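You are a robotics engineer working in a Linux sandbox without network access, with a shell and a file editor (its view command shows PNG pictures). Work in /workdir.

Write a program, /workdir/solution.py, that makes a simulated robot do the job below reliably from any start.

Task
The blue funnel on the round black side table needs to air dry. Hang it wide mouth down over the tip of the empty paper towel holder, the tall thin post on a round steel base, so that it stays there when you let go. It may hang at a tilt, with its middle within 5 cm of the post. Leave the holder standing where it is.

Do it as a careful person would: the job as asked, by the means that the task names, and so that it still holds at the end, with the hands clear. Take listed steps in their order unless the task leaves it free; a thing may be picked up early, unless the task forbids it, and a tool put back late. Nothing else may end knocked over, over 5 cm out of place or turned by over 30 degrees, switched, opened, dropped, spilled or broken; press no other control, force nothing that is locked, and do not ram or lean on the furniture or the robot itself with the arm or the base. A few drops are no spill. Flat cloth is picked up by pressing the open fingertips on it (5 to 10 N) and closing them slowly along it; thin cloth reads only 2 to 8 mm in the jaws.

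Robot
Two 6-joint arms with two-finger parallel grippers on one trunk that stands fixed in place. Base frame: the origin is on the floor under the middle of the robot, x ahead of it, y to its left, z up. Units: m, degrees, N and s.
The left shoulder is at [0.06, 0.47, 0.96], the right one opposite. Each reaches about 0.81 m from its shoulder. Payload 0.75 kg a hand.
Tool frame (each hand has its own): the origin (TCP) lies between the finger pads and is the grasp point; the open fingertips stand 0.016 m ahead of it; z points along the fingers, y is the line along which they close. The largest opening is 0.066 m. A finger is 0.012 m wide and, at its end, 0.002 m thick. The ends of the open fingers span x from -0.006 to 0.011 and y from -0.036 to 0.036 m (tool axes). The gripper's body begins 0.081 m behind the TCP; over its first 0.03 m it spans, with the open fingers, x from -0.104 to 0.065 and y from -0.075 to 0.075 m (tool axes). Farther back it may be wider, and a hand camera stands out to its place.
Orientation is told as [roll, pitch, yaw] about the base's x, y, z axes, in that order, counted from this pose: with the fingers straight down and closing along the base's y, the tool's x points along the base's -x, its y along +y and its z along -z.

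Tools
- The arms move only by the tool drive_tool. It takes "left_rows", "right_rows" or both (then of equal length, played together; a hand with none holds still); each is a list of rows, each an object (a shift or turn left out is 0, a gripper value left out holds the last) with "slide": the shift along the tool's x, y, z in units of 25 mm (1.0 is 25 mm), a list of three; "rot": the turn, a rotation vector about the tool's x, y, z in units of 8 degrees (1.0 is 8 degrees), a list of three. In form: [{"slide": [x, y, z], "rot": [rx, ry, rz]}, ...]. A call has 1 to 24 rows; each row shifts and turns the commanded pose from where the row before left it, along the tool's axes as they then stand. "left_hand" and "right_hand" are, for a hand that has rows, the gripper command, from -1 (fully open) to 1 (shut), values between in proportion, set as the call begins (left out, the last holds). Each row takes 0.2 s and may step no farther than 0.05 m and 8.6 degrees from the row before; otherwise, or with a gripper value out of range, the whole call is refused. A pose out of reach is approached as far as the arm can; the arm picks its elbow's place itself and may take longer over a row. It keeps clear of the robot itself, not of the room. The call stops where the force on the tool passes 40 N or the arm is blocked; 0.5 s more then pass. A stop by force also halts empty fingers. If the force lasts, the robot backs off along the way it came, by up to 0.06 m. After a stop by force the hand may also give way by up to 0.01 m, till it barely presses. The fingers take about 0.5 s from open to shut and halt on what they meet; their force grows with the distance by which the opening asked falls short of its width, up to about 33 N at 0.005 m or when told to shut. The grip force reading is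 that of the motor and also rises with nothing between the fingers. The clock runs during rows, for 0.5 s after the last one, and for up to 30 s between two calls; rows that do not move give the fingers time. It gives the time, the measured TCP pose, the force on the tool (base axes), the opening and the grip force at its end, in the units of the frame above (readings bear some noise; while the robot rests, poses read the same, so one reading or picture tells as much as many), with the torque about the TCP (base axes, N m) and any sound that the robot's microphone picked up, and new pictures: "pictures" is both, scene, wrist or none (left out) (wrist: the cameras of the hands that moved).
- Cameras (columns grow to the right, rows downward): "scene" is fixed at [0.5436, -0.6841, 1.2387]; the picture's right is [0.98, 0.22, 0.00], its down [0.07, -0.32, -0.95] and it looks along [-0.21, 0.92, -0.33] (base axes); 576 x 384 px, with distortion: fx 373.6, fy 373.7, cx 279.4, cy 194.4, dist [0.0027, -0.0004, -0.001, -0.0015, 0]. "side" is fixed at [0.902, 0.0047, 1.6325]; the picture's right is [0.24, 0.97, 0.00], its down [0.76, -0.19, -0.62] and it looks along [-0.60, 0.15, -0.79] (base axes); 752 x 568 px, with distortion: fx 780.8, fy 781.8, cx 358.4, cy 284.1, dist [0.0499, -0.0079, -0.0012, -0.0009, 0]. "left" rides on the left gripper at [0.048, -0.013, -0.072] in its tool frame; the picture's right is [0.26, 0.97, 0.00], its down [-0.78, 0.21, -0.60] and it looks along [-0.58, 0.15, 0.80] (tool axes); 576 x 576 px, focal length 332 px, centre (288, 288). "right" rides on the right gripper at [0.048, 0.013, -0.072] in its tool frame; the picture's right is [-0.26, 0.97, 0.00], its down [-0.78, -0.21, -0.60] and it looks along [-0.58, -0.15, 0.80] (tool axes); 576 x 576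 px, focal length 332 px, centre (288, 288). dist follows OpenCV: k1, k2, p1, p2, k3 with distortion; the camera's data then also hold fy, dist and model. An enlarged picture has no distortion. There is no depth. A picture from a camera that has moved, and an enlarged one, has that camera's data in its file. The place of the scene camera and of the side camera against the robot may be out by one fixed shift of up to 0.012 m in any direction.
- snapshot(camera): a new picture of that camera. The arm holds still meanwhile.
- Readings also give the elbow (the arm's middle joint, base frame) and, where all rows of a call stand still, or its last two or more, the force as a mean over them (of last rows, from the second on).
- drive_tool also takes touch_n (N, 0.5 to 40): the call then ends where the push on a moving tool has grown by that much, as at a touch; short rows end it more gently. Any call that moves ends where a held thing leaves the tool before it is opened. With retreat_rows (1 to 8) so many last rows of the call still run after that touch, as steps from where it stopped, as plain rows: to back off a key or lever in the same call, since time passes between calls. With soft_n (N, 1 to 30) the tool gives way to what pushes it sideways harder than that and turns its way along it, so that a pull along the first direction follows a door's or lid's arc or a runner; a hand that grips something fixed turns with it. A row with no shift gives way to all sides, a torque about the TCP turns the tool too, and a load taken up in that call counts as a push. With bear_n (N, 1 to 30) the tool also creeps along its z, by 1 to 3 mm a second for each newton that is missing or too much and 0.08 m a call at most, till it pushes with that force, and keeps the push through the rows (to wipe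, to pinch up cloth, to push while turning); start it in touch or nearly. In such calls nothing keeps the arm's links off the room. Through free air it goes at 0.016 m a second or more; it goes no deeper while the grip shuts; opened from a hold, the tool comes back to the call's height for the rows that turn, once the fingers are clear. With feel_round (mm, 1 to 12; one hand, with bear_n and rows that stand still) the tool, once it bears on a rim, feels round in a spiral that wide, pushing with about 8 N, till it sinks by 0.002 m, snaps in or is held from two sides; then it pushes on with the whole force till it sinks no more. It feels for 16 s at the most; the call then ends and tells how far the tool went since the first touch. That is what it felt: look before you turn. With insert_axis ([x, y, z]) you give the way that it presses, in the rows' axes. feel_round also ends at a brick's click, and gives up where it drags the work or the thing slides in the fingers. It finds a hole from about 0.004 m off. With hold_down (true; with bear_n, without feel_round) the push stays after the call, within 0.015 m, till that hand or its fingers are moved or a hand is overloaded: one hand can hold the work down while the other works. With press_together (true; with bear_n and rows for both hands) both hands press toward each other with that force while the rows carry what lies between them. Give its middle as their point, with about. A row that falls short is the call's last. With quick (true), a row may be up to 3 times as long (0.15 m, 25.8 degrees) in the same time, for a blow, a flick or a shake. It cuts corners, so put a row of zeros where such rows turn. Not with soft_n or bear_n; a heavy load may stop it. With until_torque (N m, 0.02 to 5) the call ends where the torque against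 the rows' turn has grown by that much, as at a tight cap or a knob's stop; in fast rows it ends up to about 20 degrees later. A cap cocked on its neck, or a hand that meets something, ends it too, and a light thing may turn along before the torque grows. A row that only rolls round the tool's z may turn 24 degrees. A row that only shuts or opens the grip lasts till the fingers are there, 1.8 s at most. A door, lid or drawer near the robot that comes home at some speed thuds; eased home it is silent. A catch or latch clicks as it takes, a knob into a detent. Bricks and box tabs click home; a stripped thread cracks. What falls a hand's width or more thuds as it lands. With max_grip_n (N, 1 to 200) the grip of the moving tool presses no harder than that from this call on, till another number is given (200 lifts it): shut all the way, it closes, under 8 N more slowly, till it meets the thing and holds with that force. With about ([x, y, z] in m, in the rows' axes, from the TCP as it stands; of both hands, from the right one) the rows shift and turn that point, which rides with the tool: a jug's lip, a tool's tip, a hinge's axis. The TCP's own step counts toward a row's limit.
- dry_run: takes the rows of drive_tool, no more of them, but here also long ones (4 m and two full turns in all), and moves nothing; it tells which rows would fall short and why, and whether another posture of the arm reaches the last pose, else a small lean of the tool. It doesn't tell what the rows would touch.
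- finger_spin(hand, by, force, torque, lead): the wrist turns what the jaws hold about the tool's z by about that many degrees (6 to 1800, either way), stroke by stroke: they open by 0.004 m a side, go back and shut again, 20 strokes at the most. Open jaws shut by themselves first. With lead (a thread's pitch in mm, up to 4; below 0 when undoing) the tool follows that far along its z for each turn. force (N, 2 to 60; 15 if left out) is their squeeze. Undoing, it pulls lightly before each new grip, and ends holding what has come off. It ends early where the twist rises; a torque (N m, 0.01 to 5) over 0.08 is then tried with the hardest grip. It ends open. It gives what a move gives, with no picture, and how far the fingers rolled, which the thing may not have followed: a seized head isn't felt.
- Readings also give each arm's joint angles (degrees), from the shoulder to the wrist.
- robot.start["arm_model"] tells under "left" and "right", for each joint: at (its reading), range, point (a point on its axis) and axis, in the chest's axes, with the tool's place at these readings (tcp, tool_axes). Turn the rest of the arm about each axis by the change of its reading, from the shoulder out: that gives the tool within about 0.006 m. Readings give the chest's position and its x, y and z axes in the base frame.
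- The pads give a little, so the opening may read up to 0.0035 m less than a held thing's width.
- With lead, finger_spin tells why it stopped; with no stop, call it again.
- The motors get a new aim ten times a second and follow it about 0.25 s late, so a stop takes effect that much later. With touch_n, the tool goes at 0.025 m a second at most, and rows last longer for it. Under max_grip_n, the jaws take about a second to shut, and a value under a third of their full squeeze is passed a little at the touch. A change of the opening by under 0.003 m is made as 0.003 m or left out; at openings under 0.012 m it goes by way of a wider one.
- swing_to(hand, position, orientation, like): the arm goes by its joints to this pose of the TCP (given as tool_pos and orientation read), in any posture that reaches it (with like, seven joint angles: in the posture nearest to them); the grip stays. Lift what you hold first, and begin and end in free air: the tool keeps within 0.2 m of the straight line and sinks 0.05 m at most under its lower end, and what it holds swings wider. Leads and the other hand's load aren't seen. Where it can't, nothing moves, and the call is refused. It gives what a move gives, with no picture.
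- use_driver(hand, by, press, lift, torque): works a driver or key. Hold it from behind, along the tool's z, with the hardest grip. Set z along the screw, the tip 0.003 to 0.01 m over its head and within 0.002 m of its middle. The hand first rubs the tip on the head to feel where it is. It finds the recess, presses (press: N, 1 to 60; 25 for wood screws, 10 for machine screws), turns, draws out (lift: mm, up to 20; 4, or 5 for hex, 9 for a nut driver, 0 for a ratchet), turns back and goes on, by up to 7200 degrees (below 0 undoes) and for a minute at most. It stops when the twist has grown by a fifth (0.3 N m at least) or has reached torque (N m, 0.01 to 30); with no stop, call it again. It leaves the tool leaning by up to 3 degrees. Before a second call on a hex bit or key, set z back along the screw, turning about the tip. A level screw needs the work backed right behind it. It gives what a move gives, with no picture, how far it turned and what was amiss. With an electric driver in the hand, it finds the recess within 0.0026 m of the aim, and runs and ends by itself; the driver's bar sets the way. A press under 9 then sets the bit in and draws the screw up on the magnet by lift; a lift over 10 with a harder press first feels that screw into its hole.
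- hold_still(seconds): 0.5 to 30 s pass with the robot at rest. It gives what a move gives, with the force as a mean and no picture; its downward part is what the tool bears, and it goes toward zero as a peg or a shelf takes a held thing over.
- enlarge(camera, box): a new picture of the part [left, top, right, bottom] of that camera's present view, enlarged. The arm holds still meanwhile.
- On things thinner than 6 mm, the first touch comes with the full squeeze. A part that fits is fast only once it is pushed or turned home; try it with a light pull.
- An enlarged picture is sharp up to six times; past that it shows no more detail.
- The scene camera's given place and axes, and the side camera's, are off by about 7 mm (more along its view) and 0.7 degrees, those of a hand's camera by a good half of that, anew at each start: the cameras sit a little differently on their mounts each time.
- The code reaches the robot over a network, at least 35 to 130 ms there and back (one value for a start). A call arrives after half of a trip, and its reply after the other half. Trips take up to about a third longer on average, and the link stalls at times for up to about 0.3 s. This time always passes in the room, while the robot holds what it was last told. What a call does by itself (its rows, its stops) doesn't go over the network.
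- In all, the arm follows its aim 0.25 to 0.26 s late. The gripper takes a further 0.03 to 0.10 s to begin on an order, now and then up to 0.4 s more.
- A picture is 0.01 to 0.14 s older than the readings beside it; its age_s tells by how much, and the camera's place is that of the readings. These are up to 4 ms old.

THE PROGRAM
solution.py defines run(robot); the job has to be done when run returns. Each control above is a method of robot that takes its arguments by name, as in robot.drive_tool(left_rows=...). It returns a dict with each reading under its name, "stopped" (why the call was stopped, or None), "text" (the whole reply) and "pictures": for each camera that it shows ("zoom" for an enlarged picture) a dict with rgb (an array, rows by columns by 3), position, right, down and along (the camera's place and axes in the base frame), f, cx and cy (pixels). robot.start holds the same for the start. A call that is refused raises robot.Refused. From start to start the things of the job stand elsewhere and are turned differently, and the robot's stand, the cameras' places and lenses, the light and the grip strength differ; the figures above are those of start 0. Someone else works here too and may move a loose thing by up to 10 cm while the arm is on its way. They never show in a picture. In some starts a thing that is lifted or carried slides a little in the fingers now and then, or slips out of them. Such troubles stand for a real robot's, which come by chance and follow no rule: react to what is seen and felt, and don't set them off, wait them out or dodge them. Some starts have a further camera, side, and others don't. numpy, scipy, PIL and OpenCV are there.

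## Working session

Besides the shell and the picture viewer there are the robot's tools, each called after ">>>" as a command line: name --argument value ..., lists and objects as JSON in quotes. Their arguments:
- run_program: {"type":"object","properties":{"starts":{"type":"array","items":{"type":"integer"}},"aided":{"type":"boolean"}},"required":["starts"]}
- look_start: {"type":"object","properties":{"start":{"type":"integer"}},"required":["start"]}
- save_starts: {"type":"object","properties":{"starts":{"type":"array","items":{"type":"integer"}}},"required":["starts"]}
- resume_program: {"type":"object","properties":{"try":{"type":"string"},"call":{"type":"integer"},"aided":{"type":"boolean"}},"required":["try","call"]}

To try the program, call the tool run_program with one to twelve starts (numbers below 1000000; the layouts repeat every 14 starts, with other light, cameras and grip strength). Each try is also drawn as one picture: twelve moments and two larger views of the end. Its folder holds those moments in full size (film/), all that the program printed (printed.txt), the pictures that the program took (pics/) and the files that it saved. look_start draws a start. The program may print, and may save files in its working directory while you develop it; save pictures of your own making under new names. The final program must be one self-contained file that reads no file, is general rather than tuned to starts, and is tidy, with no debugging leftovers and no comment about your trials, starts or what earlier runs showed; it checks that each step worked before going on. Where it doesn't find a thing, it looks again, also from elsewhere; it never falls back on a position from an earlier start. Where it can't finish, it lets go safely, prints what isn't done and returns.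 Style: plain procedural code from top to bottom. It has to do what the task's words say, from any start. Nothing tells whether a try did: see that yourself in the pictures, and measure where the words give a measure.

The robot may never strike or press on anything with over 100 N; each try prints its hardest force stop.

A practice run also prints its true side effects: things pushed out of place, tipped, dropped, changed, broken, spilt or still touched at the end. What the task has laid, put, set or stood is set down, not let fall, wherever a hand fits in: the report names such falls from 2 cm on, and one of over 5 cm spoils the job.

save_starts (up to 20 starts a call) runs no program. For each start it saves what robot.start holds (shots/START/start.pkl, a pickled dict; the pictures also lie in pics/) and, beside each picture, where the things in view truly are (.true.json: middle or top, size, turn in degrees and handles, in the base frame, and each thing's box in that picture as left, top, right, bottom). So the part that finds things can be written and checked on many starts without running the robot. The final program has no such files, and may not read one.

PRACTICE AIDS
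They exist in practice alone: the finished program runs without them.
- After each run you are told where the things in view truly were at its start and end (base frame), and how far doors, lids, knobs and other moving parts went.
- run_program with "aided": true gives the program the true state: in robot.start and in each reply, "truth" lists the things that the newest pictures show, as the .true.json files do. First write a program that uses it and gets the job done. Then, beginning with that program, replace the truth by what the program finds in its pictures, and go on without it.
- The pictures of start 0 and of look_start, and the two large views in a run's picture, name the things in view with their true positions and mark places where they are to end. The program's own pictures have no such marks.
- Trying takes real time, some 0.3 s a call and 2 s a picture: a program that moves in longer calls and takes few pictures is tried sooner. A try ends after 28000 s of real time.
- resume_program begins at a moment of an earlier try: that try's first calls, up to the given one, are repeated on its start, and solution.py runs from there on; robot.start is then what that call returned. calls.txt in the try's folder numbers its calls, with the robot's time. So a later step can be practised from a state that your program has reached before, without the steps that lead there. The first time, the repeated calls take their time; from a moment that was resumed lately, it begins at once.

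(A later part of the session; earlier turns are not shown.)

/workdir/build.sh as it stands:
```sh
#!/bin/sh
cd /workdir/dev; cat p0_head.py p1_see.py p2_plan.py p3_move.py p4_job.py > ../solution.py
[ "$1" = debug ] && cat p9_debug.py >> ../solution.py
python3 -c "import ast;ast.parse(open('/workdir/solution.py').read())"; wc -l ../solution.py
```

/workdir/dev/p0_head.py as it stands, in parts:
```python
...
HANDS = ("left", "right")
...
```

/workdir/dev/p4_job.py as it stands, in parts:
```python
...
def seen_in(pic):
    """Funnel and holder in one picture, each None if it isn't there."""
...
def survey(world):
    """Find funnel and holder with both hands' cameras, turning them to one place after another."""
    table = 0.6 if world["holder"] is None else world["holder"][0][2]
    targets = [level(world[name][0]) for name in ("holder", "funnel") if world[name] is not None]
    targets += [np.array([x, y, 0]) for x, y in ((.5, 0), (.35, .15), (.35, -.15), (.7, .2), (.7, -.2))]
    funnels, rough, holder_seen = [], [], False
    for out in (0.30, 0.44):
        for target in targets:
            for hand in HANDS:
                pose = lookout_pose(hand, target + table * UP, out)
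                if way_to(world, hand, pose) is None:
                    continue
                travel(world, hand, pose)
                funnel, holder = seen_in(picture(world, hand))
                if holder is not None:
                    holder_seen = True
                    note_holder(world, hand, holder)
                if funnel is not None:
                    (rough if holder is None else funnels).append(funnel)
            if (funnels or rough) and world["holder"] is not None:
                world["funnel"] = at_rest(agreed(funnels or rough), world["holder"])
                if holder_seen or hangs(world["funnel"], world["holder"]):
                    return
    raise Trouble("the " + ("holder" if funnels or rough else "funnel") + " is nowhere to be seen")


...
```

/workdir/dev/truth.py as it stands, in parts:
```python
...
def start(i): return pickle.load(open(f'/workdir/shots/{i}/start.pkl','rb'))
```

>>> run_program --starts '[0,1,2,3,4,5,6,7,8,9,10,12]' --aided true

```text
start 0: the program ran to its end; ended at 113 s after 96 calls; force stops 0; side effects: none; picture: runs/013_start0/film.png
truly, at the start (base frame, m): funnel middle [0.357, -0.023, 0.662], turned -159.0 degrees; paper towel holder middle [0.625, 0.167, 0.776], turned -107.0 degrees
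truly, at the end (base frame, m): funnel middle [0.617, 0.159, 0.955], turned -135.0 degrees; paper towel holder middle [0.625, 0.167, 0.776], turned -107.0 degrees
TEST mode back | Trouble: test. | Done: the funnel hangs on the post.

start 1: the program ran to its end; ended at 110 s after 91 calls; force stops 0; side effects: none; picture: runs/013_start1/film.png
truly, at the start (base frame, m): funnel middle [0.376, -0.079, 0.662], turned -97.0 degrees; paper towel holder middle [0.539, 0.143, 0.776], turned -71.0 degrees
truly, at the end (base frame, m): funnel middle [0.543, 0.134, 0.956], turned -66.0 degrees; paper towel holder middle [0.539, 0.143, 0.776], turned -72.0 degrees
TEST mode back | Trouble: test. | Done: the funnel hangs on the post.

start 2: the program ran to its end; ended at 108 s after 91 calls; force stops 0; side effects: none; picture: runs/013_start2/film.png
truly, at the start (base frame, m): funnel middle [0.309, 0.195, 0.662], turned -143.0 degrees; paper towel holder middle [0.55, 0.071, 0.776], turned 59.0 degrees
truly, at the end (base frame, m): funnel middle [0.55, 0.061, 0.956], turned -94.0 degrees; paper towel holder middle [0.55, 0.071, 0.776], turned 59.0 degrees
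TEST mode lay | Trouble: test. | Done: the funnel hangs on the post.

start 3: the program ran to its end; ended at 101 s after 91 calls; force stops 0; side effects: none; picture: runs/013_start3/film.png
truly, at the start (base frame, m): funnel middle [0.263, 0.192, 0.662], turned 33.0 degrees; paper towel holder middle [0.487, 0.152, 0.776], turned -156.0 degrees
truly, at the end (base frame, m): funnel middle [0.481, 0.16, 0.956], turned 131.0 degrees; paper towel holder middle [0.487, 0.152, 0.776], turned -156.0 degrees
TEST mode lay | Trouble: test. | Done: the funnel hangs on the post.

start 4: the program ran to its end; ended at 101 s after 92 calls; force stops 0; side effects: none; picture: runs/013_start4/film.png
truly, at the start (base frame, m): funnel middle [0.398, 0.186, 0.662], turned 112.0 degrees; paper towel holder middle [0.565, 0.012, 0.776], turned 38.0 degrees
truly, at the end (base frame, m): funnel middle [0.556, 0.015, 0.956], turned 154.0 degrees; paper towel holder middle [0.565, 0.012, 0.776], turned 38.0 degrees
TEST mode lay | Trouble: test. | Done: the funnel hangs on the post.

start 5: the program ran to its end; ended at 99 s after 92 calls; force stops 0; side effects: none; picture: runs/013_start5/film.png
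truly, at the start (base frame, m): funnel middle [0.368, 0.067, 0.662], turned 132.0 degrees; paper towel holder middle [0.599, -0.026, 0.776], turned 88.0 degrees
truly, at the end (base frame, m): funnel middle [0.589, -0.02, 0.955], turned 150.0 degrees; paper towel holder middle [0.599, -0.026, 0.776], turned 88.0 degrees
TEST mode lay | TEST no lay pose | Trouble: test. | Done: the funnel hangs on the post.

start 6: the program ran to its end; ended at 168 s after 127 calls; force stops 0; side effects: none; picture: runs/013_start6/film.png
truly, at the start (base frame, m): funnel middle [0.41, -0.19, 0.662], turned 1.0 degrees; paper towel holder middle [0.338, 0.002, 0.776], turned 149.0 degrees
truly, at the end (base frame, m): funnel middle [0.346, -0.003, 0.956], turned -35.0 degrees; paper towel holder middle [0.338, 0.002, 0.776], turned 149.0 degrees
Trouble: the funnel isn't where the hand can take it as planned. | TEST mode back | Trouble: test. | Trouble: the funnel slipped out of the fingers. | Done: the funnel hangs on the post.

start 7: the program ran to its end; ended at 98 s after 94 calls; force stops 0; side effects: none; picture: runs/013_start7/film.png
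truly, at the start (base frame, m): funnel middle [0.311, 0.21, 0.662], turned 93.0 degrees; paper towel holder middle [0.487, -0.056, 0.776], turned -151.0 degrees
truly, at the end (base frame, m): funnel middle [0.487, -0.045, 0.955], turned 88.0 degrees; paper towel holder middle [0.487, -0.056, 0.776], turned -151.0 degrees
TEST mode lay | Trouble: test. | Done: the funnel hangs on the post.

start 8: the program ran to its end; ended at 100 s after 93 calls; force stops 0; side effects: none; picture: runs/013_start8/film.png
truly, at the start (base frame, m): funnel middle [0.364, 0.073, 0.662], turned -148.0 degrees; paper towel holder middle [0.699, 0.1, 0.776], turned -161.0 degrees
truly, at the end (base frame, m): funnel middle [0.698, 0.091, 0.956], turned -88.0 degrees; paper towel holder middle [0.699, 0.1, 0.776], turned -161.0 degrees
TEST mode lay | Trouble: test. | Done: the funnel hangs on the post.

start 9: the program ran to its end; ended at 420 s after 319 calls; force stops 0; side effects: funnel on the floor; picture: runs/013_start9/film.png
truly, at the start (base frame, m): funnel middle [0.559, -0.21, 0.662], turned 31.0 degrees; paper towel holder middle [0.546, 0.003, 0.776], turned 8.0 degrees
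truly, at the end (base frame, m): funnel middle [0.657, -0.406, 0.062], turned -134.0 degrees; paper towel holder middle [0.546, 0.003, 0.776], turned 8.0 degrees
Trouble: the funnel isn't where the hand can take it as planned. | TEST mode lay | Trouble: test. | Trouble: the funnel is nowhere to be seen. | Trouble: the funnel is nowhere to be seen. | Trouble: the funnel is nowhere to be seen. | Trouble: the funnel is nowhere to be seen. | Trouble: the funnel is nowhere to be seen. | Not done: the funnel does not hang on the post.

start 10: the program ran to its end; ended at 91 s after 79 calls; force stops 0; side effects: none; picture: runs/013_start10/film.png
truly, at the start (base frame, m): funnel middle [0.437, 0.215, 0.662], turned 180.0 degrees; paper towel holder middle [0.565, -0.006, 0.776], turned -46.0 degrees
truly, at the end (base frame, m): funnel middle [0.555, -0.009, 0.956], turned -165.0 degrees; paper towel holder middle [0.565, -0.006, 0.776], turned -46.0 degrees
TEST mode lay | Trouble: the funnel slipped out of the fingers. | Done: the funnel hangs on the post.

start 12: the program ran to its end; ended at 96 s after 92 calls; force stops 0; side effects: none; picture: runs/013_start12/film.png
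truly, at the start (base frame, m): funnel middle [0.618, -0.214, 0.662], turned 168.0 degrees; paper towel holder middle [0.461, 0.1, 0.776], turned -156.0 degrees
truly, at the end (base frame, m): funnel middle [0.451, 0.097, 0.956], turned -159.0 degrees; paper towel holder middle [0.461, 0.1, 0.776], turned -156.0 degrees
TEST mode lay | TEST no lay pose | Trouble: test. | Done: the funnel hangs on the post.
```

```bash
cd /workdir && for s in 2 3 4 7 8 9 10 6; do echo == $s; grep -E "^(PLAN|TEST|Trouble|Done|Not)" runs/013_start$s/log.txt | cut -c1-200; done; echo; grep -n "" runs/013_start6/log.txt | sed -n '/Trouble: test/,$p' | cut -c1-200 | head -120
```

```text
== 2
PLAN left 50 45 0.092 (array([0.2914, 0.1999, 0.601 ]), array([0., 0., 1.])) [0.5318 0.0812 0.601 ]
PLAN left 50 45 0.092 (array([0.3301, 0.2091, 0.6011]), array([0., 0., 1.])) [0.5334 0.0792 0.6011]
PLAN left 50 30 0.092 (array([0.33  , 0.1304, 0.6012]), array([0., 0., 1.])) [0.5326 0.0794 0.6012]
TEST mode lay
Trouble: test.
PLAN left 95 139 0.092 (array([0.3059, 0.1699, 0.6591]), array([-0.0274, -0.9329, -0.3591])) [0.5323 0.0805 0.6035]
Done: the funnel hangs on the post.
== 3
PLAN left 45 80 0.092 (array([0.2421, 0.1921, 0.5983]), array([0., 0., 1.])) [0.4906 0.1467 0.5983]
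TEST mode lay
Trouble: test.
PLAN left 45 80 0.092 (array([0.2539, 0.1878, 0.5998]), array([0., 0., 1.])) [0.4894 0.1472 0.5998]
Done: the funnel hangs on the post.
== 4
PLAN left 60 15 0.092 (array([0.4168, 0.1756, 0.5985]), array([0., 0., 1.])) [0.5777 0.0058 0.5985]
TEST mode lay
Trouble: test.
PLAN left 60 30 0.092 (array([0.317 , 0.1181, 0.5991]), array([0., 0., 1.])) [0.5766 0.0059 0.5991]
Done: the funnel hangs on the post.
== 7
PLAN left 55 45 0.092 (array([0.3009, 0.1909, 0.599 ]), array([0., 0., 1.])) [ 0.4735 -0.0712  0.599 ]
TEST mode lay
Trouble: test.
PLAN left 55 15 0.092 (array([0.3728, 0.1536, 0.6   ]), array([0., 0., 1.])) [ 0.4843 -0.0639  0.6   ]
Done: the funnel hangs on the post.
== 8
PLAN left 50 15 0.092 (array([0.3598, 0.0856, 0.5949]), array([0., 0., 1.])) [0.6865 0.1161 0.5949]
TEST mode lay
Trouble: test.
PLAN left 95 80 0.092 (array([0.3645, 0.1414, 0.655 ]), array([-0.2236, -0.9005, -0.373 ])) [0.6908 0.1019 0.5991]
Done: the funnel hangs on the post.
== 9
PLAN right 60 0 0.092 (array([ 0.5572, -0.2044,  0.5971]), array([0., 0., 1.])) [0.5447 0.0159 0.5971]
Trouble: the funnel isn't where the hand can take it as planned.
PLAN right 60 0 0.092 (array([ 0.5929, -0.2682,  0.5971]), array([0., 0., 1.])) [0.5449 0.0161 0.5971]
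TEST mode lay
Trouble: test.
Trouble: the funnel is nowhere to be seen.
Trouble: the funnel is nowhere to be seen.
Trouble: the funnel is nowhere to be seen.
Trouble: the funnel is nowhere to be seen.
Trouble: the funnel is nowhere to be seen.
Not done: the funnel does not hang on the post.
== 10
PLAN left 60 0 0.092 (array([0.4504, 0.2147, 0.5968]), array([0., 0., 1.])) [ 0.5598 -0.0014  0.5968]
TEST mode lay
Trouble: the funnel slipped out of the fingers.
PLAN left 60 15 0.092 (array([0.4103, 0.2097, 0.5967]), array([0., 0., 1.])) [ 0.5588 -0.0028  0.5967]
Done: the funnel hangs on the post.
== 6
PLAN right 45 0 0.092 (array([ 0.4226, -0.2038,  0.6006]), array([0., 0., 1.])) [ 0.3206 -0.0079  0.6006]
Trouble: the funnel isn't where the hand can take it as planned.
PLAN right 45 45 0.092 (array([ 0.3107, -0.2034,  0.5999]), array([0., 0., 1.])) [ 0.3352 -0.003   0.5999]
TEST mode back
Trouble: test.
PLAN right 45 45 0.092 (array([ 0.316 , -0.1945,  0.5997]), array([0., 0., 1.])) [ 0.3346 -0.0009  0.5997]
Trouble: the funnel slipped out of the fingers.
PLAN right 45 45 0.092 (array([ 0.3195, -0.2289,  0.5999]), array([0., 0., 1.])) [ 0.3345 -0.0001  0.5999]
Done: the funnel hangs on the post.

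48:Trouble: test.
49:   t62.9 r 41 rows  at [0.3117, -0.1751, 0.7411] q [31, 35, 0, 130, -76, -40, 22] F 11 w 0.0156 
50:   t64.8 r 7 rows  at [0.3164, -0.1791, 0.691] q [30, 46, 0, 126, -70, -42, 12] F 19 w 0.0153 
51:   t65.6 r 1 rows  at [0.3164, -0.1786, 0.6905] q [30, 46, 0, 126, -69, -42, 11] F 18 w 0.0153 
52:   t68.0 r 3 rows {'right_hand': 0.4} at [0.3168, -0.1786, 0.6907] q [30, 46, 0, 126, -69, -42, 10] F 3 w 0.0201 
53:   t69.6 r 3 rows {'right_hand': -1} at [0.3159, -0.1788, 0.6905] q [30, 46, 0, 126, -70, -42, 11] F 2 w 0.0657 
54:   t72.6 r 12 rows  at [0.3154, -0.2533, 0.785] q [16, 24, 0, 137, -97, -43, 30] F 16 w 0.0657 
55:   t73.4 l 1 rows  at [0.2354, 0.2861, 1.1582] q [39, -22, 0, 93, 9, 102, -38] F 4 w 0.066 
56:  funnel 0.98 [ 0.2967 -0.2054  0.6058] tilt 2.4
57:  holder 0.86 [ 0.3195 -0.0068  0.5994] tilt 0.7
58:   t76.4 r 23 rows  at [0.4904, -0.2911, 0.8883] q [23, 11, 0, 124, -74, 0, 19] F 5 w 0.0657 ["right hand out of reach, approached as far as the arm can: row 9 (row 9: the arm can't take that pose 
59:   t80.2 r 16 rows  at [0.2345, -0.2878, 1.1579] q [40, -22, 0, 94, 8, 102, -36] F 8 w 0.0657 
60:  funnel 0.95 [ 0.3481 -0.2021  0.6099] tilt 1.0
61:  holder 0.77 [0.3497 0.0049 0.6   ] tilt 2.0
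62:PLAN right 45 45 0.092 (array([ 0.316 , -0.1945,  0.5997]), array([0., 0., 1.])) [ 0.3346 -0.0009  0.5997]
63:  holder 0.90 [ 0.3197 -0.0107  0.5997] tilt 0.5
64:   t84.9 r 14 rows  at [0.3194, -0.2418, 0.8014] q [35, 15, 0, 128, 23, 30, -77] F 7 w 0.0657 
65:  funnel 0.95 [ 0.3319 -0.1898  0.6016] tilt 1.2 grip in tool [-24.4 -10.5 116.8] axis [-0.25 -0.   -0.97]
66:  holder 0.85 [ 0.3193 -0.0066  0.6003] tilt 0.7
67:   t88.4 r 11 rows  at [0.3335, -0.24, 0.7415] q [18, 34, 0, 131, 91, 42, -161] F 6 w 0.0657 
68:  funnel 0.95 [ 0.3189 -0.1897  0.5961] tilt 1.7 grip in tool [-0.8 11.6 74.9] axis [-0.72 -0.04 -0.69]
69:   t89.8 r 3 rows  at [0.3179, -0.219, 0.7175] q [22, 39, 0, 131, 101, 43, -165] F 10 w 0.0657 
70:   t90.5 r 1 rows  at [0.3211, -0.2145, 0.716] q [23, 40, 0, 130, 101, 42, -165] F 11 w 0.0657 
71:  funnel 0.92 [ 0.3191 -0.1877  0.5966] tilt 2.2 grip in tool [-2.1 -0.3 40.1] axis [-0.73 -0.   -0.68]
72:   t91.7 r 2 rows  at [0.3202, -0.1965, 0.6999] q [26, 43, 0, 128, 105, 42, -166] F 13 w 0.0657 
73:  funnel 0.96 [ 0.3192 -0.1887  0.5976] tilt 2.7 grip in tool [-0.7 -0.3 15.2] axis [-0.74  0.   -0.68]
74:   t92.8 r 2 rows  at [0.3207, -0.1841, 0.69] q [28, 46, 0, 125, 107, 42, -166] F 12 w 0.0657 
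75:  funnel 0.97 [ 0.3192 -0.1902  0.5981] tilt 3.4 grip in tool [ 0.5  0.3 -0.8] axis [-0.75 -0.   -0.66]
76:   t94.7 r 3 rows {'right_hand': 0.3} at [0.3207, -0.1837, 0.6887] q [29, 46, 0, 125, 108, 42, -166] F 12 w 0.0228 
77:   t96.1 r 3 rows {'right_hand': 1} at [0.3221, -0.1834, 0.6887] q [29, 46, 0, 125, 108, 42, -167] F 6 w 0.0153 
78:   t97.7 r 5 rows  at [0.3189, -0.184, 0.7336] q [29, 37, 0, 128, 100, 40, -156] F 16 w 0.0165 
79:  funnel 0.26 [ 0.3248 -0.1882  0.5985] tilt 28.6 grip in tool [ 9.7 -8.  65.7] axis [-0.96  0.02 -0.29]
80:  LOAD h 92.0 [-0.71  0.01 -0.71]
81:Trouble: the funnel slipped out of the fingers.
82:   t102.0 r 3 rows {'right_hand': -1} at [0.324, -0.2747, 0.7502] q [13, 30, 0, 141, 102, 42, -165] F 3 w 0.066 
83:   t105.0 r 12 rows  at [0.3148, -0.3445, 0.8572] q [-3, 4, 0, 145, 66, 51, -135] F 15 w 0.066 
84:   t105.8 l 1 rows  at [0.2366, 0.2853, 1.1567] q [39, -21, 0, 93, 9, 102, -38] F 15 w 0.066 
85:  funnel 0.99 [ 0.2998 -0.239   0.6078] tilt 0.6
86:  holder 0.86 [ 0.3196 -0.0065  0.6002] tilt 0.7
87:   t109.6 r 13 rows  at [0.2365, -0.2836, 1.1542] q [40, -20, 0, 93, 8, 102, -36] F 9 w 0.066 
88:  funnel 0.96 [ 0.3532 -0.2382  0.6091] tilt 0.8
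89:  holder 0.82 [0.3494 0.0064 0.5997] tilt 2.2
90:PLAN right 45 45 0.092 (array([ 0.3195, -0.2289,  0.5999]), array([0., 0., 1.])) [ 0.3345 -0.0001  0.5999]
91:  holder 0.86 [ 0.3196 -0.0084  0.5998] tilt 0.6
92:   t114.6 r 14 rows  at [0.3244, -0.2799, 0.8005] q [29, 12, 0, 133, 23, 28, -79] F 7 w 0.066 
93:  funnel 0.98 [ 0.337  -0.2265  0.6016] tilt 1.1 grip in tool [-26.7  -5.  116.8] axis [-0.24 -0.01 -0.97]
94:  holder 0.91 [ 0.3198 -0.0108  0.5995] tilt 0.5
95:   t118.3 r 11 rows  at [0.3324, -0.2775, 0.7411] q [11, 34, 0, 136, 92, 43, -166] F 6 w 0.066 
96:  funnel 0.92 [ 0.3239 -0.2248  0.596 ] tilt 1.7 grip in tool [-1.5  9.4 75.7] axis [-0.72 -0.04 -0.69]
97:   t119.6 r 3 rows  at [0.3193, -0.2543, 0.7179] q [16, 39, 0, 135, 101, 43, -169] F 12 w 0.066 
98:   t120.5 r 1 rows  at [0.3244, -0.2506, 0.7156] q [17, 39, 0, 134, 102, 43, -169] F 8 w 0.066 
99:  funnel 0.95 [ 0.3244 -0.2238  0.5969] tilt 2.1 grip in tool [-2.2  0.3 39.8] axis [-0.73  0.   -0.68]
100:   t121.6 r 2 rows  at [0.3246, -0.2312, 0.7005] q [21, 43, 0, 132, 107, 43, -171] F 11 w 0.066 
101:  funnel 0.96 [ 0.3243 -0.2243  0.5975] tilt 2.8 grip in tool [-0.3 -0.8 15.4] axis [-0.74 -0.   -0.68]
102:   t122.8 r 2 rows  at [0.3264, -0.2216, 0.6888] q [22, 45, 0, 130, 110, 43, -171] F 11 w 0.066 
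103:  funnel 0.96 [ 0.3241 -0.2259  0.5986] tilt 3.6 grip in tool [-1.4  0.5 -0.9] axis [-0.75 -0.   -0.66]
104:   t124.3 r 3 rows {'right_hand': 0.3} at [0.3272, -0.2202, 0.6884] q [23, 45, 0, 129, 110, 43, -172] F 9 w 0.0228 
105:   t125.7 r 3 rows {'right_hand': 1} at [0.3265, -0.2198, 0.6881] q [23, 46, 0, 129, 110, 43, -172] F 12 w 0.0156 
106:   t127.2 r 5 rows  at [0.3249, -0.2192, 0.7337] q [23, 36, 0, 132, 101, 41, -161] F 16 w 0.0156 
107:  funnel 0.95 [ 0.3238 -0.227   0.6443] tilt 4.3 grip in tool [-1.1 -2.2 -3.4] axis [-0.75  0.   -0.66]
108:  LOAD h 88.9 [-0.75  0.   -0.66]
109:   t138.0 r 46 rows  at [0.33, -0.0044, 1.1046] q [61, 6, 0, 87, -3, 39, 2] F 16 w 0.0102 
110:  funnel 0.98 [ 0.3344 -0.0051  1.0112] tilt 11.5 grip in tool [ 13.5  -2.  -11.3] axis [-0.6  0.  -0.8]
111:  LOAD h 91.1 [-0.6  0.  -0.8]
112:   t140.2 l 7 rows  at [0.18, 0.1988, 1.0129] q [69, -28, 0, 130, -6, 51, 12] F 14 w 0.066 
113:  holder 0.86 [ 0.3293 -0.0032  0.6008] tilt 0.6
114:  measured (array([0.3286, 0.0021, 0.598 ]), array([ 0.0015, -0.0107,  0.9999]))
115:  funnel 0.77 [ 0.3273 -0.0181  1.0061] tilt 11.5 grip in tool [-277.2    1.    51.1] axis [-0.53 -0.18 -0.83]
116:  funnel 0.68 [ 0.3263 -0.0164  1.0064] tilt 11.3 grip in tool [-275.3    1.2   49.8] axis [-0.53 -0.17 -0.83]
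117:WATCH depth,beside [-57.    6.5] tilt 10.8 rel [-10.  -23.4 116.9] true [-10.2 -22.3 117.5] tilt 11 ERR [ 0.2 -1.2 -0.6]
118:   t144.0 r 5 rows  at [0.3424, 0.0272, 1.0869] q [61, 18, 0, 69, -1, 55, 2] F 21 w 0.0102 
119:   t144.9 r 1 rows  at [0.3434, 0.0265, 1.0858] q [61, 18, 0, 69, -1, 55, 2] F 4 w 0.0102 
120:   t145.7 r 1 rows  at [0.3436, 0.0252, 1.0818] q [60, 18, 0, 70, -1, 55, 2] F 8 w 0.0102 
121:  funnel 0.78 [ 0.3285 -0.0022  0.985 ] tilt 1.5 grip in tool [-253.3   28.5   59.3] axis [-0.49  0.01 -0.87]
122:  funnel 0.73 [ 0.3279 -0.0017  0.9849] tilt 1.3 grip in tool [-252.3   28.8   58.9] axis [-0.49  0.01 -0.87]
123:WATCH depth,beside [-33.9   1.8] tilt 0.9 rel [-0.3 -0.  96.4] true [-1.2  0.7 96.5] tilt 1 ERR [ 0.9 -0.7 -0.1]
124:   t148.7 r 6 rows  at [0.3442, 0.0238, 1.0408] q [60, 18, 0, 78, -1, 47, 2] F 8 w 0.0102 
125:   t149.5 r 1 rows  at [0.3448, 0.0243, 1.0396] q [60, 18, 0, 78, -1, 46, 2] F 8 w 0.0102 
126:  funnel 0.74 [ 0.3308 -0.0033  0.9426] tilt 0.8 grip in tool [-234.4   29.1   97.2] axis [-0.48  0.   -0.88]
127:  funnel 0.67 [ 0.3296 -0.0019  0.9428] tilt 1.3 grip in tool [-233.7   28.8   96.6] axis [-0.49  0.   -0.87]
128:WATCH depth,beside [8.1 0.7] tilt 0.8 rel [ 1.1 -0.9 54.4] true [ 0.8 -0.3 54.5] tilt 1 ERR [ 0.3 -0.7 -0.1]
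129:   t152.5 r 4 rows  at [0.3454, 0.0251, 1.0105] q [60, 19, 0, 82, -1, 41, 2] F 7 w 0.0102 
130:   t153.3 r 1 rows  at [0.3454, 0.0243, 1.0082] q [60, 19, 0, 82, -1, 41, 2] F 7 w 0.0102 
131:   t154.0 r 1 rows  at [0.3437, 0.025, 1.0077] q [60, 19, 0, 82, -1, 41, 2] F 3 w 0.0102 
132:  funnel 0.74 [ 0.3289 -0.0015  0.9109] tilt 1.0 grip in tool [-218.2   28.3  124.4] axis [-0.48  0.   -0.88]
133:  funnel 0.73 [ 0.3284 -0.0008  0.9109] tilt 1.2 grip in tool [-217.7   28.2  124.1] axis [-0.49  0.   -0.87]
134:WATCH depth,beside [40.1  0.3] tilt 0.7 rel [-0.1 -0.  22.4] true [-0.2  0.7 22.5] tilt 1 ERR [ 0.1 -0.7 -0.1]
135:   t156.2 r 2 rows  at [0.3429, 0.0253, 0.9945] q [61, 20, 0, 84, -1, 39, 2] F 7 w 0.0102 
136:   t157.0 r 1 rows  at [0.3429, 0.026, 0.9918] q [61, 20, 0, 84, -1, 38, 2] F 7 w 0.0102 
137:  funnel 0.60 [ 0.3369 -0.0071  0.8885] tilt 2.3 grip in tool [-216.2   29.4  148.7] axis [-0.49 -0.03 -0.87]
138:  funnel 0.74 [0.3271 0.0004 0.8945] tilt 1.3 grip in tool [-208.7   27.9  137.8] axis [-0.49  0.01 -0.87]
139:WATCH depth,beside [56.5  1.7] tilt 0.8 rel [-1.2  1.1  6. ] true [-1.2  0.7  5.5] tilt 1 ERR [0.  0.4 0.5]
140:   t160.0 r 3 rows {'right_hand': 0.4} at [0.3436, 0.0254, 0.9908] q [60, 20, 0, 84, -2, 38, 2] F 2 w 0.0201 
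141:   t161.6 r 3 rows {'right_hand': -1} at [0.3425, 0.026, 0.9905] q [60, 20, 0, 84, -1, 38, 2] F 6 w 0.066 
142:   t164.5 r 12 rows  at [0.3138, -0.0252, 1.0869] q [61, 7, 0, 83, -1, 54, 2] F 10 w 0.066 
143:  funnel 0.97 [ 0.3304 -0.0048  0.8911] tilt 2.0 grip in tool [-206.6   29.8  143.6] axis [-0.44  0.02 -0.9 ]
144:  funnel 0.95 [ 0.3292 -0.003   0.8916] tilt 1.4 grip in tool [-205.9   29.9  142.6] axis [-0.46  0.02 -0.89]
145:WATCH depth,beside [59.4  0.2] tilt 2.0 rel [0.2 0.2 3.1] true [-0.2  0.7  3.5] tilt 2 ERR [ 0.4 -0.5 -0.4]
146:Done: the funnel hangs on the post.
```

View /workdir/runs/013_start8/film.png

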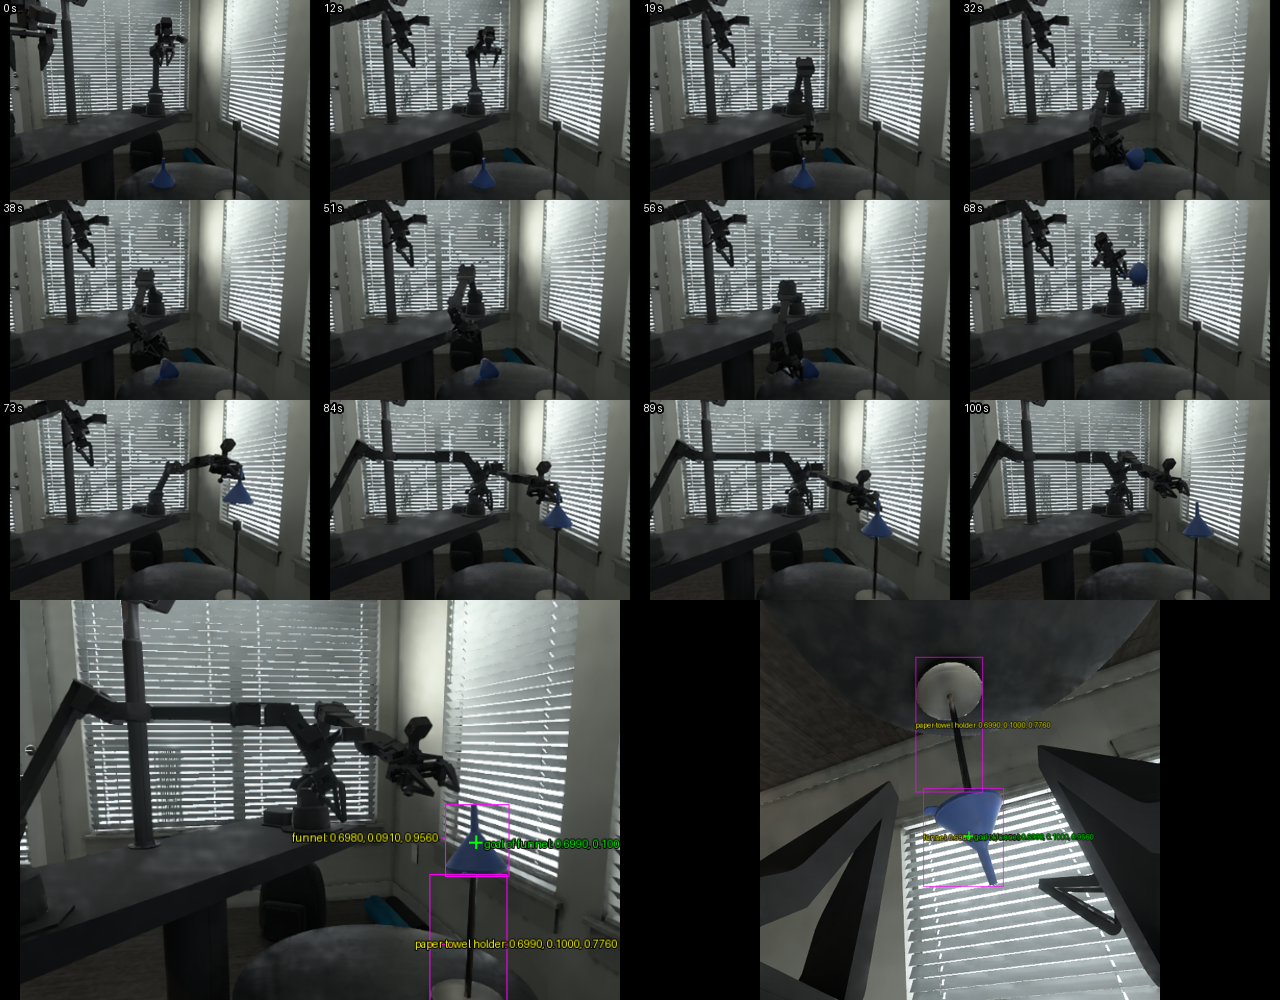

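```bash
cd /workdir && sed -n '/Trouble: test/,$p' runs/013_start8/log.txt | cut -c1-200 | head -60; sed -n '/TEST mode/,$p' runs/013_start9/log.txt | cut -c1-200 | head -30
```

```text
Trouble: test.
   t37.8 l 3 rows {'left_hand': -1} at [0.3546, 0.0667, 0.7477] q [69, 54, 0, 75, -44, 69, 5] F 22 w 0.0661 
   t40.8 l 12 rows  at [0.2997, 0.0335, 0.8589] q [76, 45, 0, 69, -39, 85, -1] F 8 w 0.0661 
   t44.1 l 14 rows  at [0.3161, 0.2628, 1.1702] q [39, -14, 0, 86, -1, 91, 7] F 16 w 0.0661 
  funnel 0.96 [0.402  0.1212 0.6716] tilt 112.8
  holder 0.86 [0.6886 0.0854 0.5996] tilt 4.1
   t45.9 r 1 rows  at [0.2826, -0.2443, 1.1741] q [43, -21, 0, 92, 4, 84, -6] F 16 w 0.0661 
  funnel 1.00 [0.389  0.1501 0.6575] tilt 111.4
  holder 0.94 [0.693  0.1183 0.5986] tilt 2.4
PLAN left 95 80 0.092 (array([0.3645, 0.1414, 0.655 ]), array([-0.2236, -0.9005, -0.373 ])) [0.6908 0.1019 0.5991]
  holder 0.93 [0.6914 0.1171 0.5977] tilt 2.5
   t50.9 l 16 rows  at [0.317, 0.0652, 0.7943] q [68, 49, 0, 70, -26, 80, -28] F 20 w 0.0661 
  funnel 0.95 [0.3717 0.1153 0.6498] tilt 111.2 grip in tool [-108.2    7.7  147.1] axis [-0.99 -0.04 -0.15]
  holder 0.94 [0.6916 0.1172 0.5983] tilt 2.5
   t53.0 l 5 rows  at [0.3257, 0.0169, 0.6822] q [68, 63, 0, 64, -26, 61, -28] F 22 w 0.0661 
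  funnel 1.00 [0.3717 0.1185 0.6491] tilt 111.3 grip in tool [ 3.  -2.7 71.3] axis [-1.    0.01  0.06]
   t54.4 l 3 rows  at [0.3343, 0.0203, 0.6568] q [67, 65, 0, 64, -26, 57, -27] F 8 w 0.0661 
   t55.1 l 1 rows  at [0.3356, 0.027, 0.6529] q [66, 65, 0, 64, -26, 56, -28] F 7 w 0.0661 
  funnel 1.00 [0.3702 0.1206 0.6512] tilt 111.6 grip in tool [ 3.  -3.  38.1] axis [-1.    0.    0.08]
   t56.4 l 2 rows  at [0.3397, 0.0379, 0.6306] q [66, 68, 0, 65, -28, 55, -26] F 9 w 0.0661 
  funnel 1.00 [0.3695 0.1219 0.6504] tilt 111.3 grip in tool [-0.8  1.5 14. ] axis [-1.   -0.    0.06]
   t57.3 l 1 rows  at [0.3437, 0.0412, 0.6197] q [65, 70, 0, 63, -28, 55, -27] F 31 w 0.0661 
  funnel 1.00 [0.3695 0.1224 0.6509] tilt 111.4 grip in tool [-1.   0.5  1.8] axis [-1.    0.01  0.06]
   t58.8 l 3 rows {'left_hand': 0.3} at [0.3455, 0.0402, 0.6168] q [65, 70, 0, 63, -28, 54, -27] F 18 w 0.023 
   t60.5 l 3 rows {'left_hand': 1} at [0.3457, 0.0405, 0.6166] q [65, 70, 0, 63, -28, 54, -27] F 21 w 0.0143 
   t62.1 l 5 rows  at [0.342, 0.048, 0.6516] q [65, 64, 0, 68, -27, 56, -28] F 24 w 0.0151 
  funnel 1.00 [0.3719 0.1351 0.6528] tilt 89.6 grip in tool [ 0.6  1.  -2.7] axis [-0.94  0.06 -0.32]
  LOAD h 91.6 [-0.94  0.06 -0.32]
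   t72.9 l 47 rows  at [0.6901, 0.1043, 1.1256] q [30, 41, 0, 41, 1, 26, -4] F 5 w 0.0148 
  funnel 0.92 [0.6899 0.1062 1.0346] tilt 0.5 grip in tool [-0.7  2.7 -2.3] axis [-0.95  0.06 -0.32]
  LOAD h 90.5 [-0.95  0.06 -0.32]
   t76.0 r 12 rows  at [0.4783, -0.0498, 1.0141] q [46, 29, 0, 62, -2, 60, 4] F 22 w 0.0661 
  holder 0.91 [0.6951 0.1149 0.5998] tilt 2.5
  measured (array([0.7142, 0.114 , 0.6125]), array([-0.0436,  0.001 ,  0.999 ]))
  funnel 0.81 [0.69   0.124  1.0301] tilt 2.6 grip in tool [-294.6  -11.5   39.1] axis [-0.52  0.02 -0.85]
  funnel 0.76 [0.69   0.124  1.0302] tilt 2.2 grip in tool [-294.1  -11.6   38.7] axis [-0.51  0.02 -0.86]
WATCH depth,beside [-65.1  12.5] tilt 3.9 rel [ -2.3  11.7 127.7] true [ -3.   11.  127.5] tilt 4 ERR [0.7 0.7 0.2]
   t79.1 l 5 rows  at [0.693, 0.094, 1.0956] q [31, 42, 0, 47, -6, 17, 0] F 6 w 0.0148 
   t79.8 l 1 rows  at [0.6919, 0.092, 1.0947] q [31, 42, 0, 47, -6, 17, 0] F 3 w 0.0148 
  funnel 0.80 [0.7041 0.118  1.0011] tilt 3.6 grip in tool [-277.9  -24.9   62.6] axis [-0.44  0.04 -0.9 ]
  funnel 0.77 [0.7013 0.116  1.001 ] tilt 3.0 grip in tool [-275.6  -25.    61.4] axis [-0.45  0.04 -0.89]
WATCH depth,beside [-35.7   4.6] tilt 0.5 rel [ 3.4  1.5 98.2] true [ 1.8 -0.  97.5] tilt 0 ERR [1.6 1.5 0.7]
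   t82.0 l 6 rows  at [0.6884, 0.0906, 1.0386] q [32, 42, 0, 56, -15, 9, 9] F 13 w 0.0148 
   t83.0 l 2 rows  at [0.688, 0.0903, 1.0384] q [32, 42, 0, 56, -15, 9, 9] F 2 w 0.0148 
   t84.0 l 2 rows  at [0.688, 0.0896, 1.0403] q [32, 42, 0, 56, -14, 8, 8] F 9 w 0.0148 
  funnel 0.79 [0.7008 0.1151 0.9454] tilt 2.6 grip in tool [-247.8  -26.2  109.2] axis [-0.45  0.03 -0.89]
  funnel 0.77 [0.6989 0.1137 0.9463] tilt 2.5 grip in tool [-246.2  -26.2  107.3] axis [-0.45  0.03 -0.89]
WATCH depth,beside [18.9  1.1] tilt 0.5 rel [-0.8 -1.1 43.6] true [-2.2 -2.  43.5] tilt 0 ERR [1.4 0.9 0.1]
   t85.7 l 3 rows  at [0.6899, 0.0898, 1.0417] q [32, 42, 0, 57, -19, 6, 13] F 12 w 0.0148 
   t86.8 l 3 rows  at [0.6885, 0.0912, 1.0289] q [32, 43, 0, 58, -22, 5, 16] F 7 w 0.0148 
   t87.8 l 1 rows  at [0.6869, 0.09, 1.0218] q [32, 43, 0, 59, -16, 5, 10] F 10 w 0.0148 
  funnel 0.81 [0.6978 0.1136 0.9269] tilt 2.2 grip in tool [-235.8  -25.6  125. ] axis [-0.46  0.03 -0.89]
  funnel 0.79 [0.6976 0.1137 0.9268] tilt 2.5 grip in tool [-235.1  -25.6  124.6] axis [-0.45  0.02 -0.89]
WATCH depth,beside [38.3  3.1] tilt 0.6 rel [-2.9 -1.2 24.2] true [-4.  -3.  24.5] tilt 1 ERR [ 1.1  1.8 -0.3]
   t89.5 l 3 rows  at [0.6909, 0.0898, 1.0058] q [31, 45, 0, 59, -20, 4, 14] F 8 w 0.0148 
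   t90.2 l 1 rows  at [0.6924, 0.0928, 1.0018] q [31, 45, 0, 59, -22, 3, 15] F 11 w 0.0148 
   t91.0 l 1 rows  at [0.6916, 0.0922, 1.0008] q [31, 45, 0, 59, -24, 3, 18] F 22 w 0.0148 
  funnel 0.78 [0.7021 0.1164 0.9051] tilt 2.2 grip in tool [-229.9  -25.9  145.7] axis [-0.46  0.03 -0.89]
  funnel 0.79 [0.701  0.1158 0.9061] tilt 2.5 grip in tool [-228.6  -26.   143.8] axis [-0.45  0.02 -0.89]
WATCH depth,beside [59.1  1.1] tilt 0.5 rel [-0.4  1.   3.4] true [-1.2 -0.   2.5] tilt 1 ERR [0.8 1.  0.9]
TEST mode lay
   t46.5 r 14 rows  at [0.5917, -0.2815, 0.7316] q [35, 62, 0, 93, 58, -63, -104] F 15 w 0.0113 
   t48.0 r 5 rows  at [0.5843, -0.2844, 0.683] q [35, 70, 0, 88, 57, -64, -103] F 15 w 0.0113 
   t49.6 r 3 rows {'right_hand': -1} at [0.5843, -0.2845, 0.6825] q [35, 70, 0, 88, 57, -64, -103] F 14 w 0.066 ['heard: thud']
   t51.6 r 7 rows  at [0.5805, -0.2861, 0.745] q [35, 58, 0, 97, 59, -62, -106] F 18 w 0.066 
Trouble: test.
   t52.7 r 3 rows {'right_hand': -1} at [0.5803, -0.2862, 0.745] q [35, 58, 0, 98, 59, -62, -106] F 17 w 0.066 
   t55.3 r 10 rows  at [0.4905, -0.2589, 0.8112] q [47, 43, 0, 115, 70, -68, -106] F 17 w 0.066 
   t56.1 l 1 rows  at [0.2777, 0.263, 1.164] q [41, -18, 0, 89, 4, 94, -11] F 5 w 0.066 
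  funnel none
  holder 0.89 [0.5517 0.0069 0.5959] tilt 7.4
   t63.3 r 25 rows  at [0.2683, -0.2645, 1.1655] q [41, -20, 0, 91, 5, 93, -13] F 8 w 0.066 
  funnel 0.67 [ 1.1626 -0.2144  1.0324] tilt 95.4
  holder 0.88 [0.5381 0.022  0.5985] tilt 2.1
   t65.7 l 4 rows  at [0.2493, 0.2484, 1.1786] q [42, -26, 0, 97, 12, 84, -21] F 15 w 0.066 
  funnel none
  holder 0.95 [0.5489 0.0048 0.5966] tilt 7.6
   t68.2 r 7 rows  at [0.3274, -0.278, 1.1602] q [37, -7, 0, 79, -2, 102, 18] F 17 w 0.066 
  funnel 0.45 [ 0.9347 -0.2562  1.0695] tilt 49.0
  holder 0.38 [ 0.5443 -0.1211  0.5004] tilt 11.0
   t70.5 l 3 rows  at [0.2654, 0.2676, 1.1633] q [40, -19, 0, 91, 6, 95, -17] F 17 w 0.066 
  funnel none
  holder 0.94 [0.5492 0.0092 0.5948] tilt 7.4
   t73.5 r 7 rows  at [0.274, -0.2653, 1.157] q [40, -17, 0, 90, 6, 96, -16] F 16 w 0.066 
  funnel 0.35 [ 1.2293 -0.2326  0.9985] tilt 109.6
  holder 0.88 [0.5348 0.0211 0.598 ] tilt 1.8
   t75.4 l 3 rows  at [0.2525, 0.2884, 1.1458] q [41, -14, 0, 89, 3, 108, -24] F 17 w 0.066 
  funnel none
  holder 0.93 [0.5518 0.0141 0.5933] tilt 7.3
   t77.7 r 5 rows  at [0.2275, -0.2768, 1.1681] q [38, -26, 0, 96, 15, 96, -41] F 14 w 0.066 
```

```bash
cd /workdir && cat runs/009_start11/calls.txt | head -40; cut -c1-200 runs/009_start11/log.txt | head -50; ./build.sh debug
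```

```text
1 3.4 s drive_tool
2 3.4 s snapshot
3 6.8 s drive_tool
4 6.8 s snapshot
5 7.6 s snapshot
6 12.4 s drive_tool
7 12.4 s snapshot
8 12.6 s snapshot
9 13.9 s drive_tool
10 13.9 s snapshot
11 15.2 s drive_tool
12 18.1 s drive_tool
13 18.8 s drive_tool
14 18.9 s snapshot
15 22.7 s drive_tool
16 22.7 s snapshot
17 23.9 s drive_tool
18 23.9 s snapshot
19 25.0 s drive_tool
20 25.0 s snapshot
21 26.2 s drive_tool
22 26.2 s snapshot
23 27.4 s drive_tool
24 27.5 s snapshot
25 28.8 s drive_tool
26 28.9 s snapshot
27 30.2 s drive_tool
28 30.3 s snapshot
29 31.5 s drive_tool
30 31.5 s snapshot
31 32.7 s drive_tool
32 32.8 s snapshot
33 34.1 s drive_tool
34 34.2 s snapshot
35 35.4 s drive_tool
36 35.4 s snapshot
  funnel 0.61 [ 1.0605 -0.0373  1.0219] tilt 110.6
  holder 0.85 [0.5405 0.0938 0.5933] tilt 1.4
  funnel 0.97 [ 0.5992 -0.1207  0.5963] tilt 2.2
  holder 0.30 [0.4466 0.0687 0.3488] tilt 11.7
   t3.4 l 9 rows  at [0.2902, 0.2643, 1.1558] q [40, -13, 0, 86, 2, 98, -5] F 15 w 0.066 
  funnel 0.98 [ 0.6194 -0.1603  0.6007] tilt 2.1
  holder 0.87 [0.5469 0.0878 0.5935] tilt 1.6
   t6.8 r 11 rows  at [0.2651, -0.2587, 1.1657] q [40, -21, 0, 92, 8, 91, -18] F 16 w 0.066 
  funnel 0.97 [ 0.6041 -0.117   0.6125] tilt 2.6
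  holder 0.85 [0.5187 0.0978 0.6   ] tilt 2.3
PLAN right 65 0 (array([ 0.6162, -0.1451,  0.5968]), array([0., 0., 1.])) [0.5328 0.0928 0.5968]
  holder 0.85 [0.544  0.09   0.5937] tilt 1.5
   t12.4 r 18 rows  at [0.5368, -0.1863, 0.7753] q [31, 40, 0, 91, 1, 22, -1] F 15 w 0.066 
  funnel 0.86 [ 0.6478 -0.1775  0.6066] tilt 2.0 grip in tool [-52.3 -50.9 109.6] axis [-0.42 -0.   -0.91]
PLAN right 65 0 (array([ 0.643 , -0.1831,  0.5968]), array([0., 0., 1.])) [0.5328 0.0928 0.5968]
  holder 0.84 [0.5429 0.0912 0.5944] tilt 1.6
   t13.9 r 2 rows  at [0.5576, -0.2233, 0.7645] q [26, 42, 0, 91, 0, 21, 0] F 14 w 0.066 
  funnel 0.85 [ 0.6914 -0.2108  0.6074] tilt 1.8 grip in tool [-81.8 -49.3 110.7] axis [-0.42 -0.01 -0.91]
Trouble: neither hand can take the funnel and reach the post with it.
   t15.2 r 3 rows {'right_hand': -1} at [0.5581, -0.2238, 0.7648] q [26, 42, 0, 91, 0, 21, 0] F 13 w 0.066 
   t18.1 r 12 rows  at [0.52, -0.2439, 0.8767] q [26, 23, 0, 99, 0, 33, 0] F 18 w 0.066 
   t18.8 l 1 rows  at [0.2889, 0.2663, 1.1562] q [40, -14, 0, 87, 2, 98, -6] F 9 w 0.066 
  funnel 0.98 [ 0.7024 -0.2145  0.5985] tilt 3.5
  holder 0.87 [0.5438 0.0905 0.5944] tilt 1.6
   t22.7 r 14 rows  at [0.257, -0.2588, 1.1685] q [42, -22, 0, 93, 6, 91, -16] F 8 w 0.066 
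  funnel 0.98 [ 0.6809 -0.1681  0.6111] tilt 2.6
  holder 0.80 [0.5171 0.0988 0.6004] tilt 2.2
Trouble: neither hand can take the funnel and reach the post with it.
   t23.9 l 1 rows  at [0.288, 0.2678, 1.1571] q [40, -14, 0, 87, 2, 98, -6] F 8 w 0.066 
  funnel 0.97 [ 0.7008 -0.2132  0.598 ] tilt 2.6
  holder 0.89 [0.5445 0.0905 0.5939] tilt 1.7
   t25.0 r 1 rows  at [0.2595, -0.262, 1.173] q [41, -22, 0, 93, 8, 91, -19] F 12 w 0.066 
  funnel 0.94 [ 0.6827 -0.1681  0.6111] tilt 2.8
  holder 0.80 [0.5189 0.1004 0.6011] tilt 2.1
Trouble: neither hand can take the funnel and reach the post with it.
   t26.2 l 1 rows  at [0.2873, 0.2666, 1.1577] q [40, -14, 0, 87, 2, 98, -6] F 4 w 0.066 
  funnel 0.97 [ 0.698  -0.21    0.6015] tilt 2.4
  holder 0.88 [0.5454 0.0895 0.5944] tilt 1.6
   t27.4 r 1 rows  at [0.2604, -0.2603, 1.1712] q [41, -22, 0, 93, 8, 91, -19] F 8 w 0.066 
  funnel 0.96 [ 0.6822 -0.1688  0.6115] tilt 2.5
  holder 0.80 [0.5195 0.0992 0.6012] tilt 2.2
Trouble: neither hand can take the funnel and reach the post with it.
   t28.8 l 1 rows  at [0.2875, 0.2668, 1.1579] q [40, -14, 0, 87, 2, 98, -6] F 7 w 0.066 
  funnel 0.98 [ 0.6999 -0.2119  0.5999] tilt 2.9
  holder 0.86 [0.5471 0.0884 0.5937] tilt 1.6
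   t30.2 r 1 rows  at [0.262, -0.2587, 1.1679] q [41, -21, 0, 93, 8, 91, -18] F 9 w 0.066 
  funnel 0.95 [ 0.6863 -0.1673  0.6062] tilt 3.4
  holder 0.81 [0.5185 0.0984 0.5994] tilt 2.3
Trouble: neither hand can take the funnel and reach the post with it.
   t31.5 l 1 rows  at [0.2875, 0.2666, 1.1582] q [40, -14, 0, 87, 2, 98, -6] F 3 w 0.066 
1106 ../solution.py
```

>>> resume_program --try "009_start11" --call 16

```text
start 11: the program ran to its end; ended at 23 s after 0 calls; force stops 0; side effects: none; picture: runs/014_start11/film.png
truly, at the start (base frame, m): funnel middle [0.614, -0.152, 0.662], turned 48.0 degrees; paper towel holder middle [0.532, 0.082, 0.776], turned 146.0 degrees
truly, at the end (base frame, m): funnel middle [0.69, -0.206, 0.662], turned 49.0 degrees; paper towel holder middle [0.532, 0.082, 0.776], turned 146.0 degrees
CRASH Traceback (most recent call last): | KeyError: 'left'
```

```bash
cd /workdir && python3 - <<'EOF'
p='dev/p4_job.py'; s=open(p).read()
s=s.replace('''    for hand in HANDS:
        funnel, holder = seen_in(robot.start["pictures"][hand])
        world["funnel"], world["holder"] = funnel or world["funnel"], holder or world["holder"]
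''','''    for camera, pic in robot.start["pictures"].items():
        if camera in HANDS:
            funnel, holder = seen_in(pic)
            world["funnel"], world["holder"] = funnel or world["funnel"], holder or world["holder"]
''')
open(p,'w').write(s)
EOF
./build.sh debug
```

```text
1107 ../solution.py
```

>>> resume_program --try "009_start11" --call 16

```text
start 11: the program ran to its end; ended at 83 s after 55 calls; force stops 0; side effects: none; picture: runs/015_start11/film.png
truly, at the start (base frame, m): funnel middle [0.614, -0.152, 0.662], turned 48.0 degrees; paper towel holder middle [0.532, 0.082, 0.776], turned 146.0 degrees
truly, at the end (base frame, m): funnel middle [0.534, 0.09, 0.957], turned 69.0 degrees; paper towel holder middle [0.532, 0.082, 0.776], turned 145.0 degrees
Done: the funnel hangs on the post.
```

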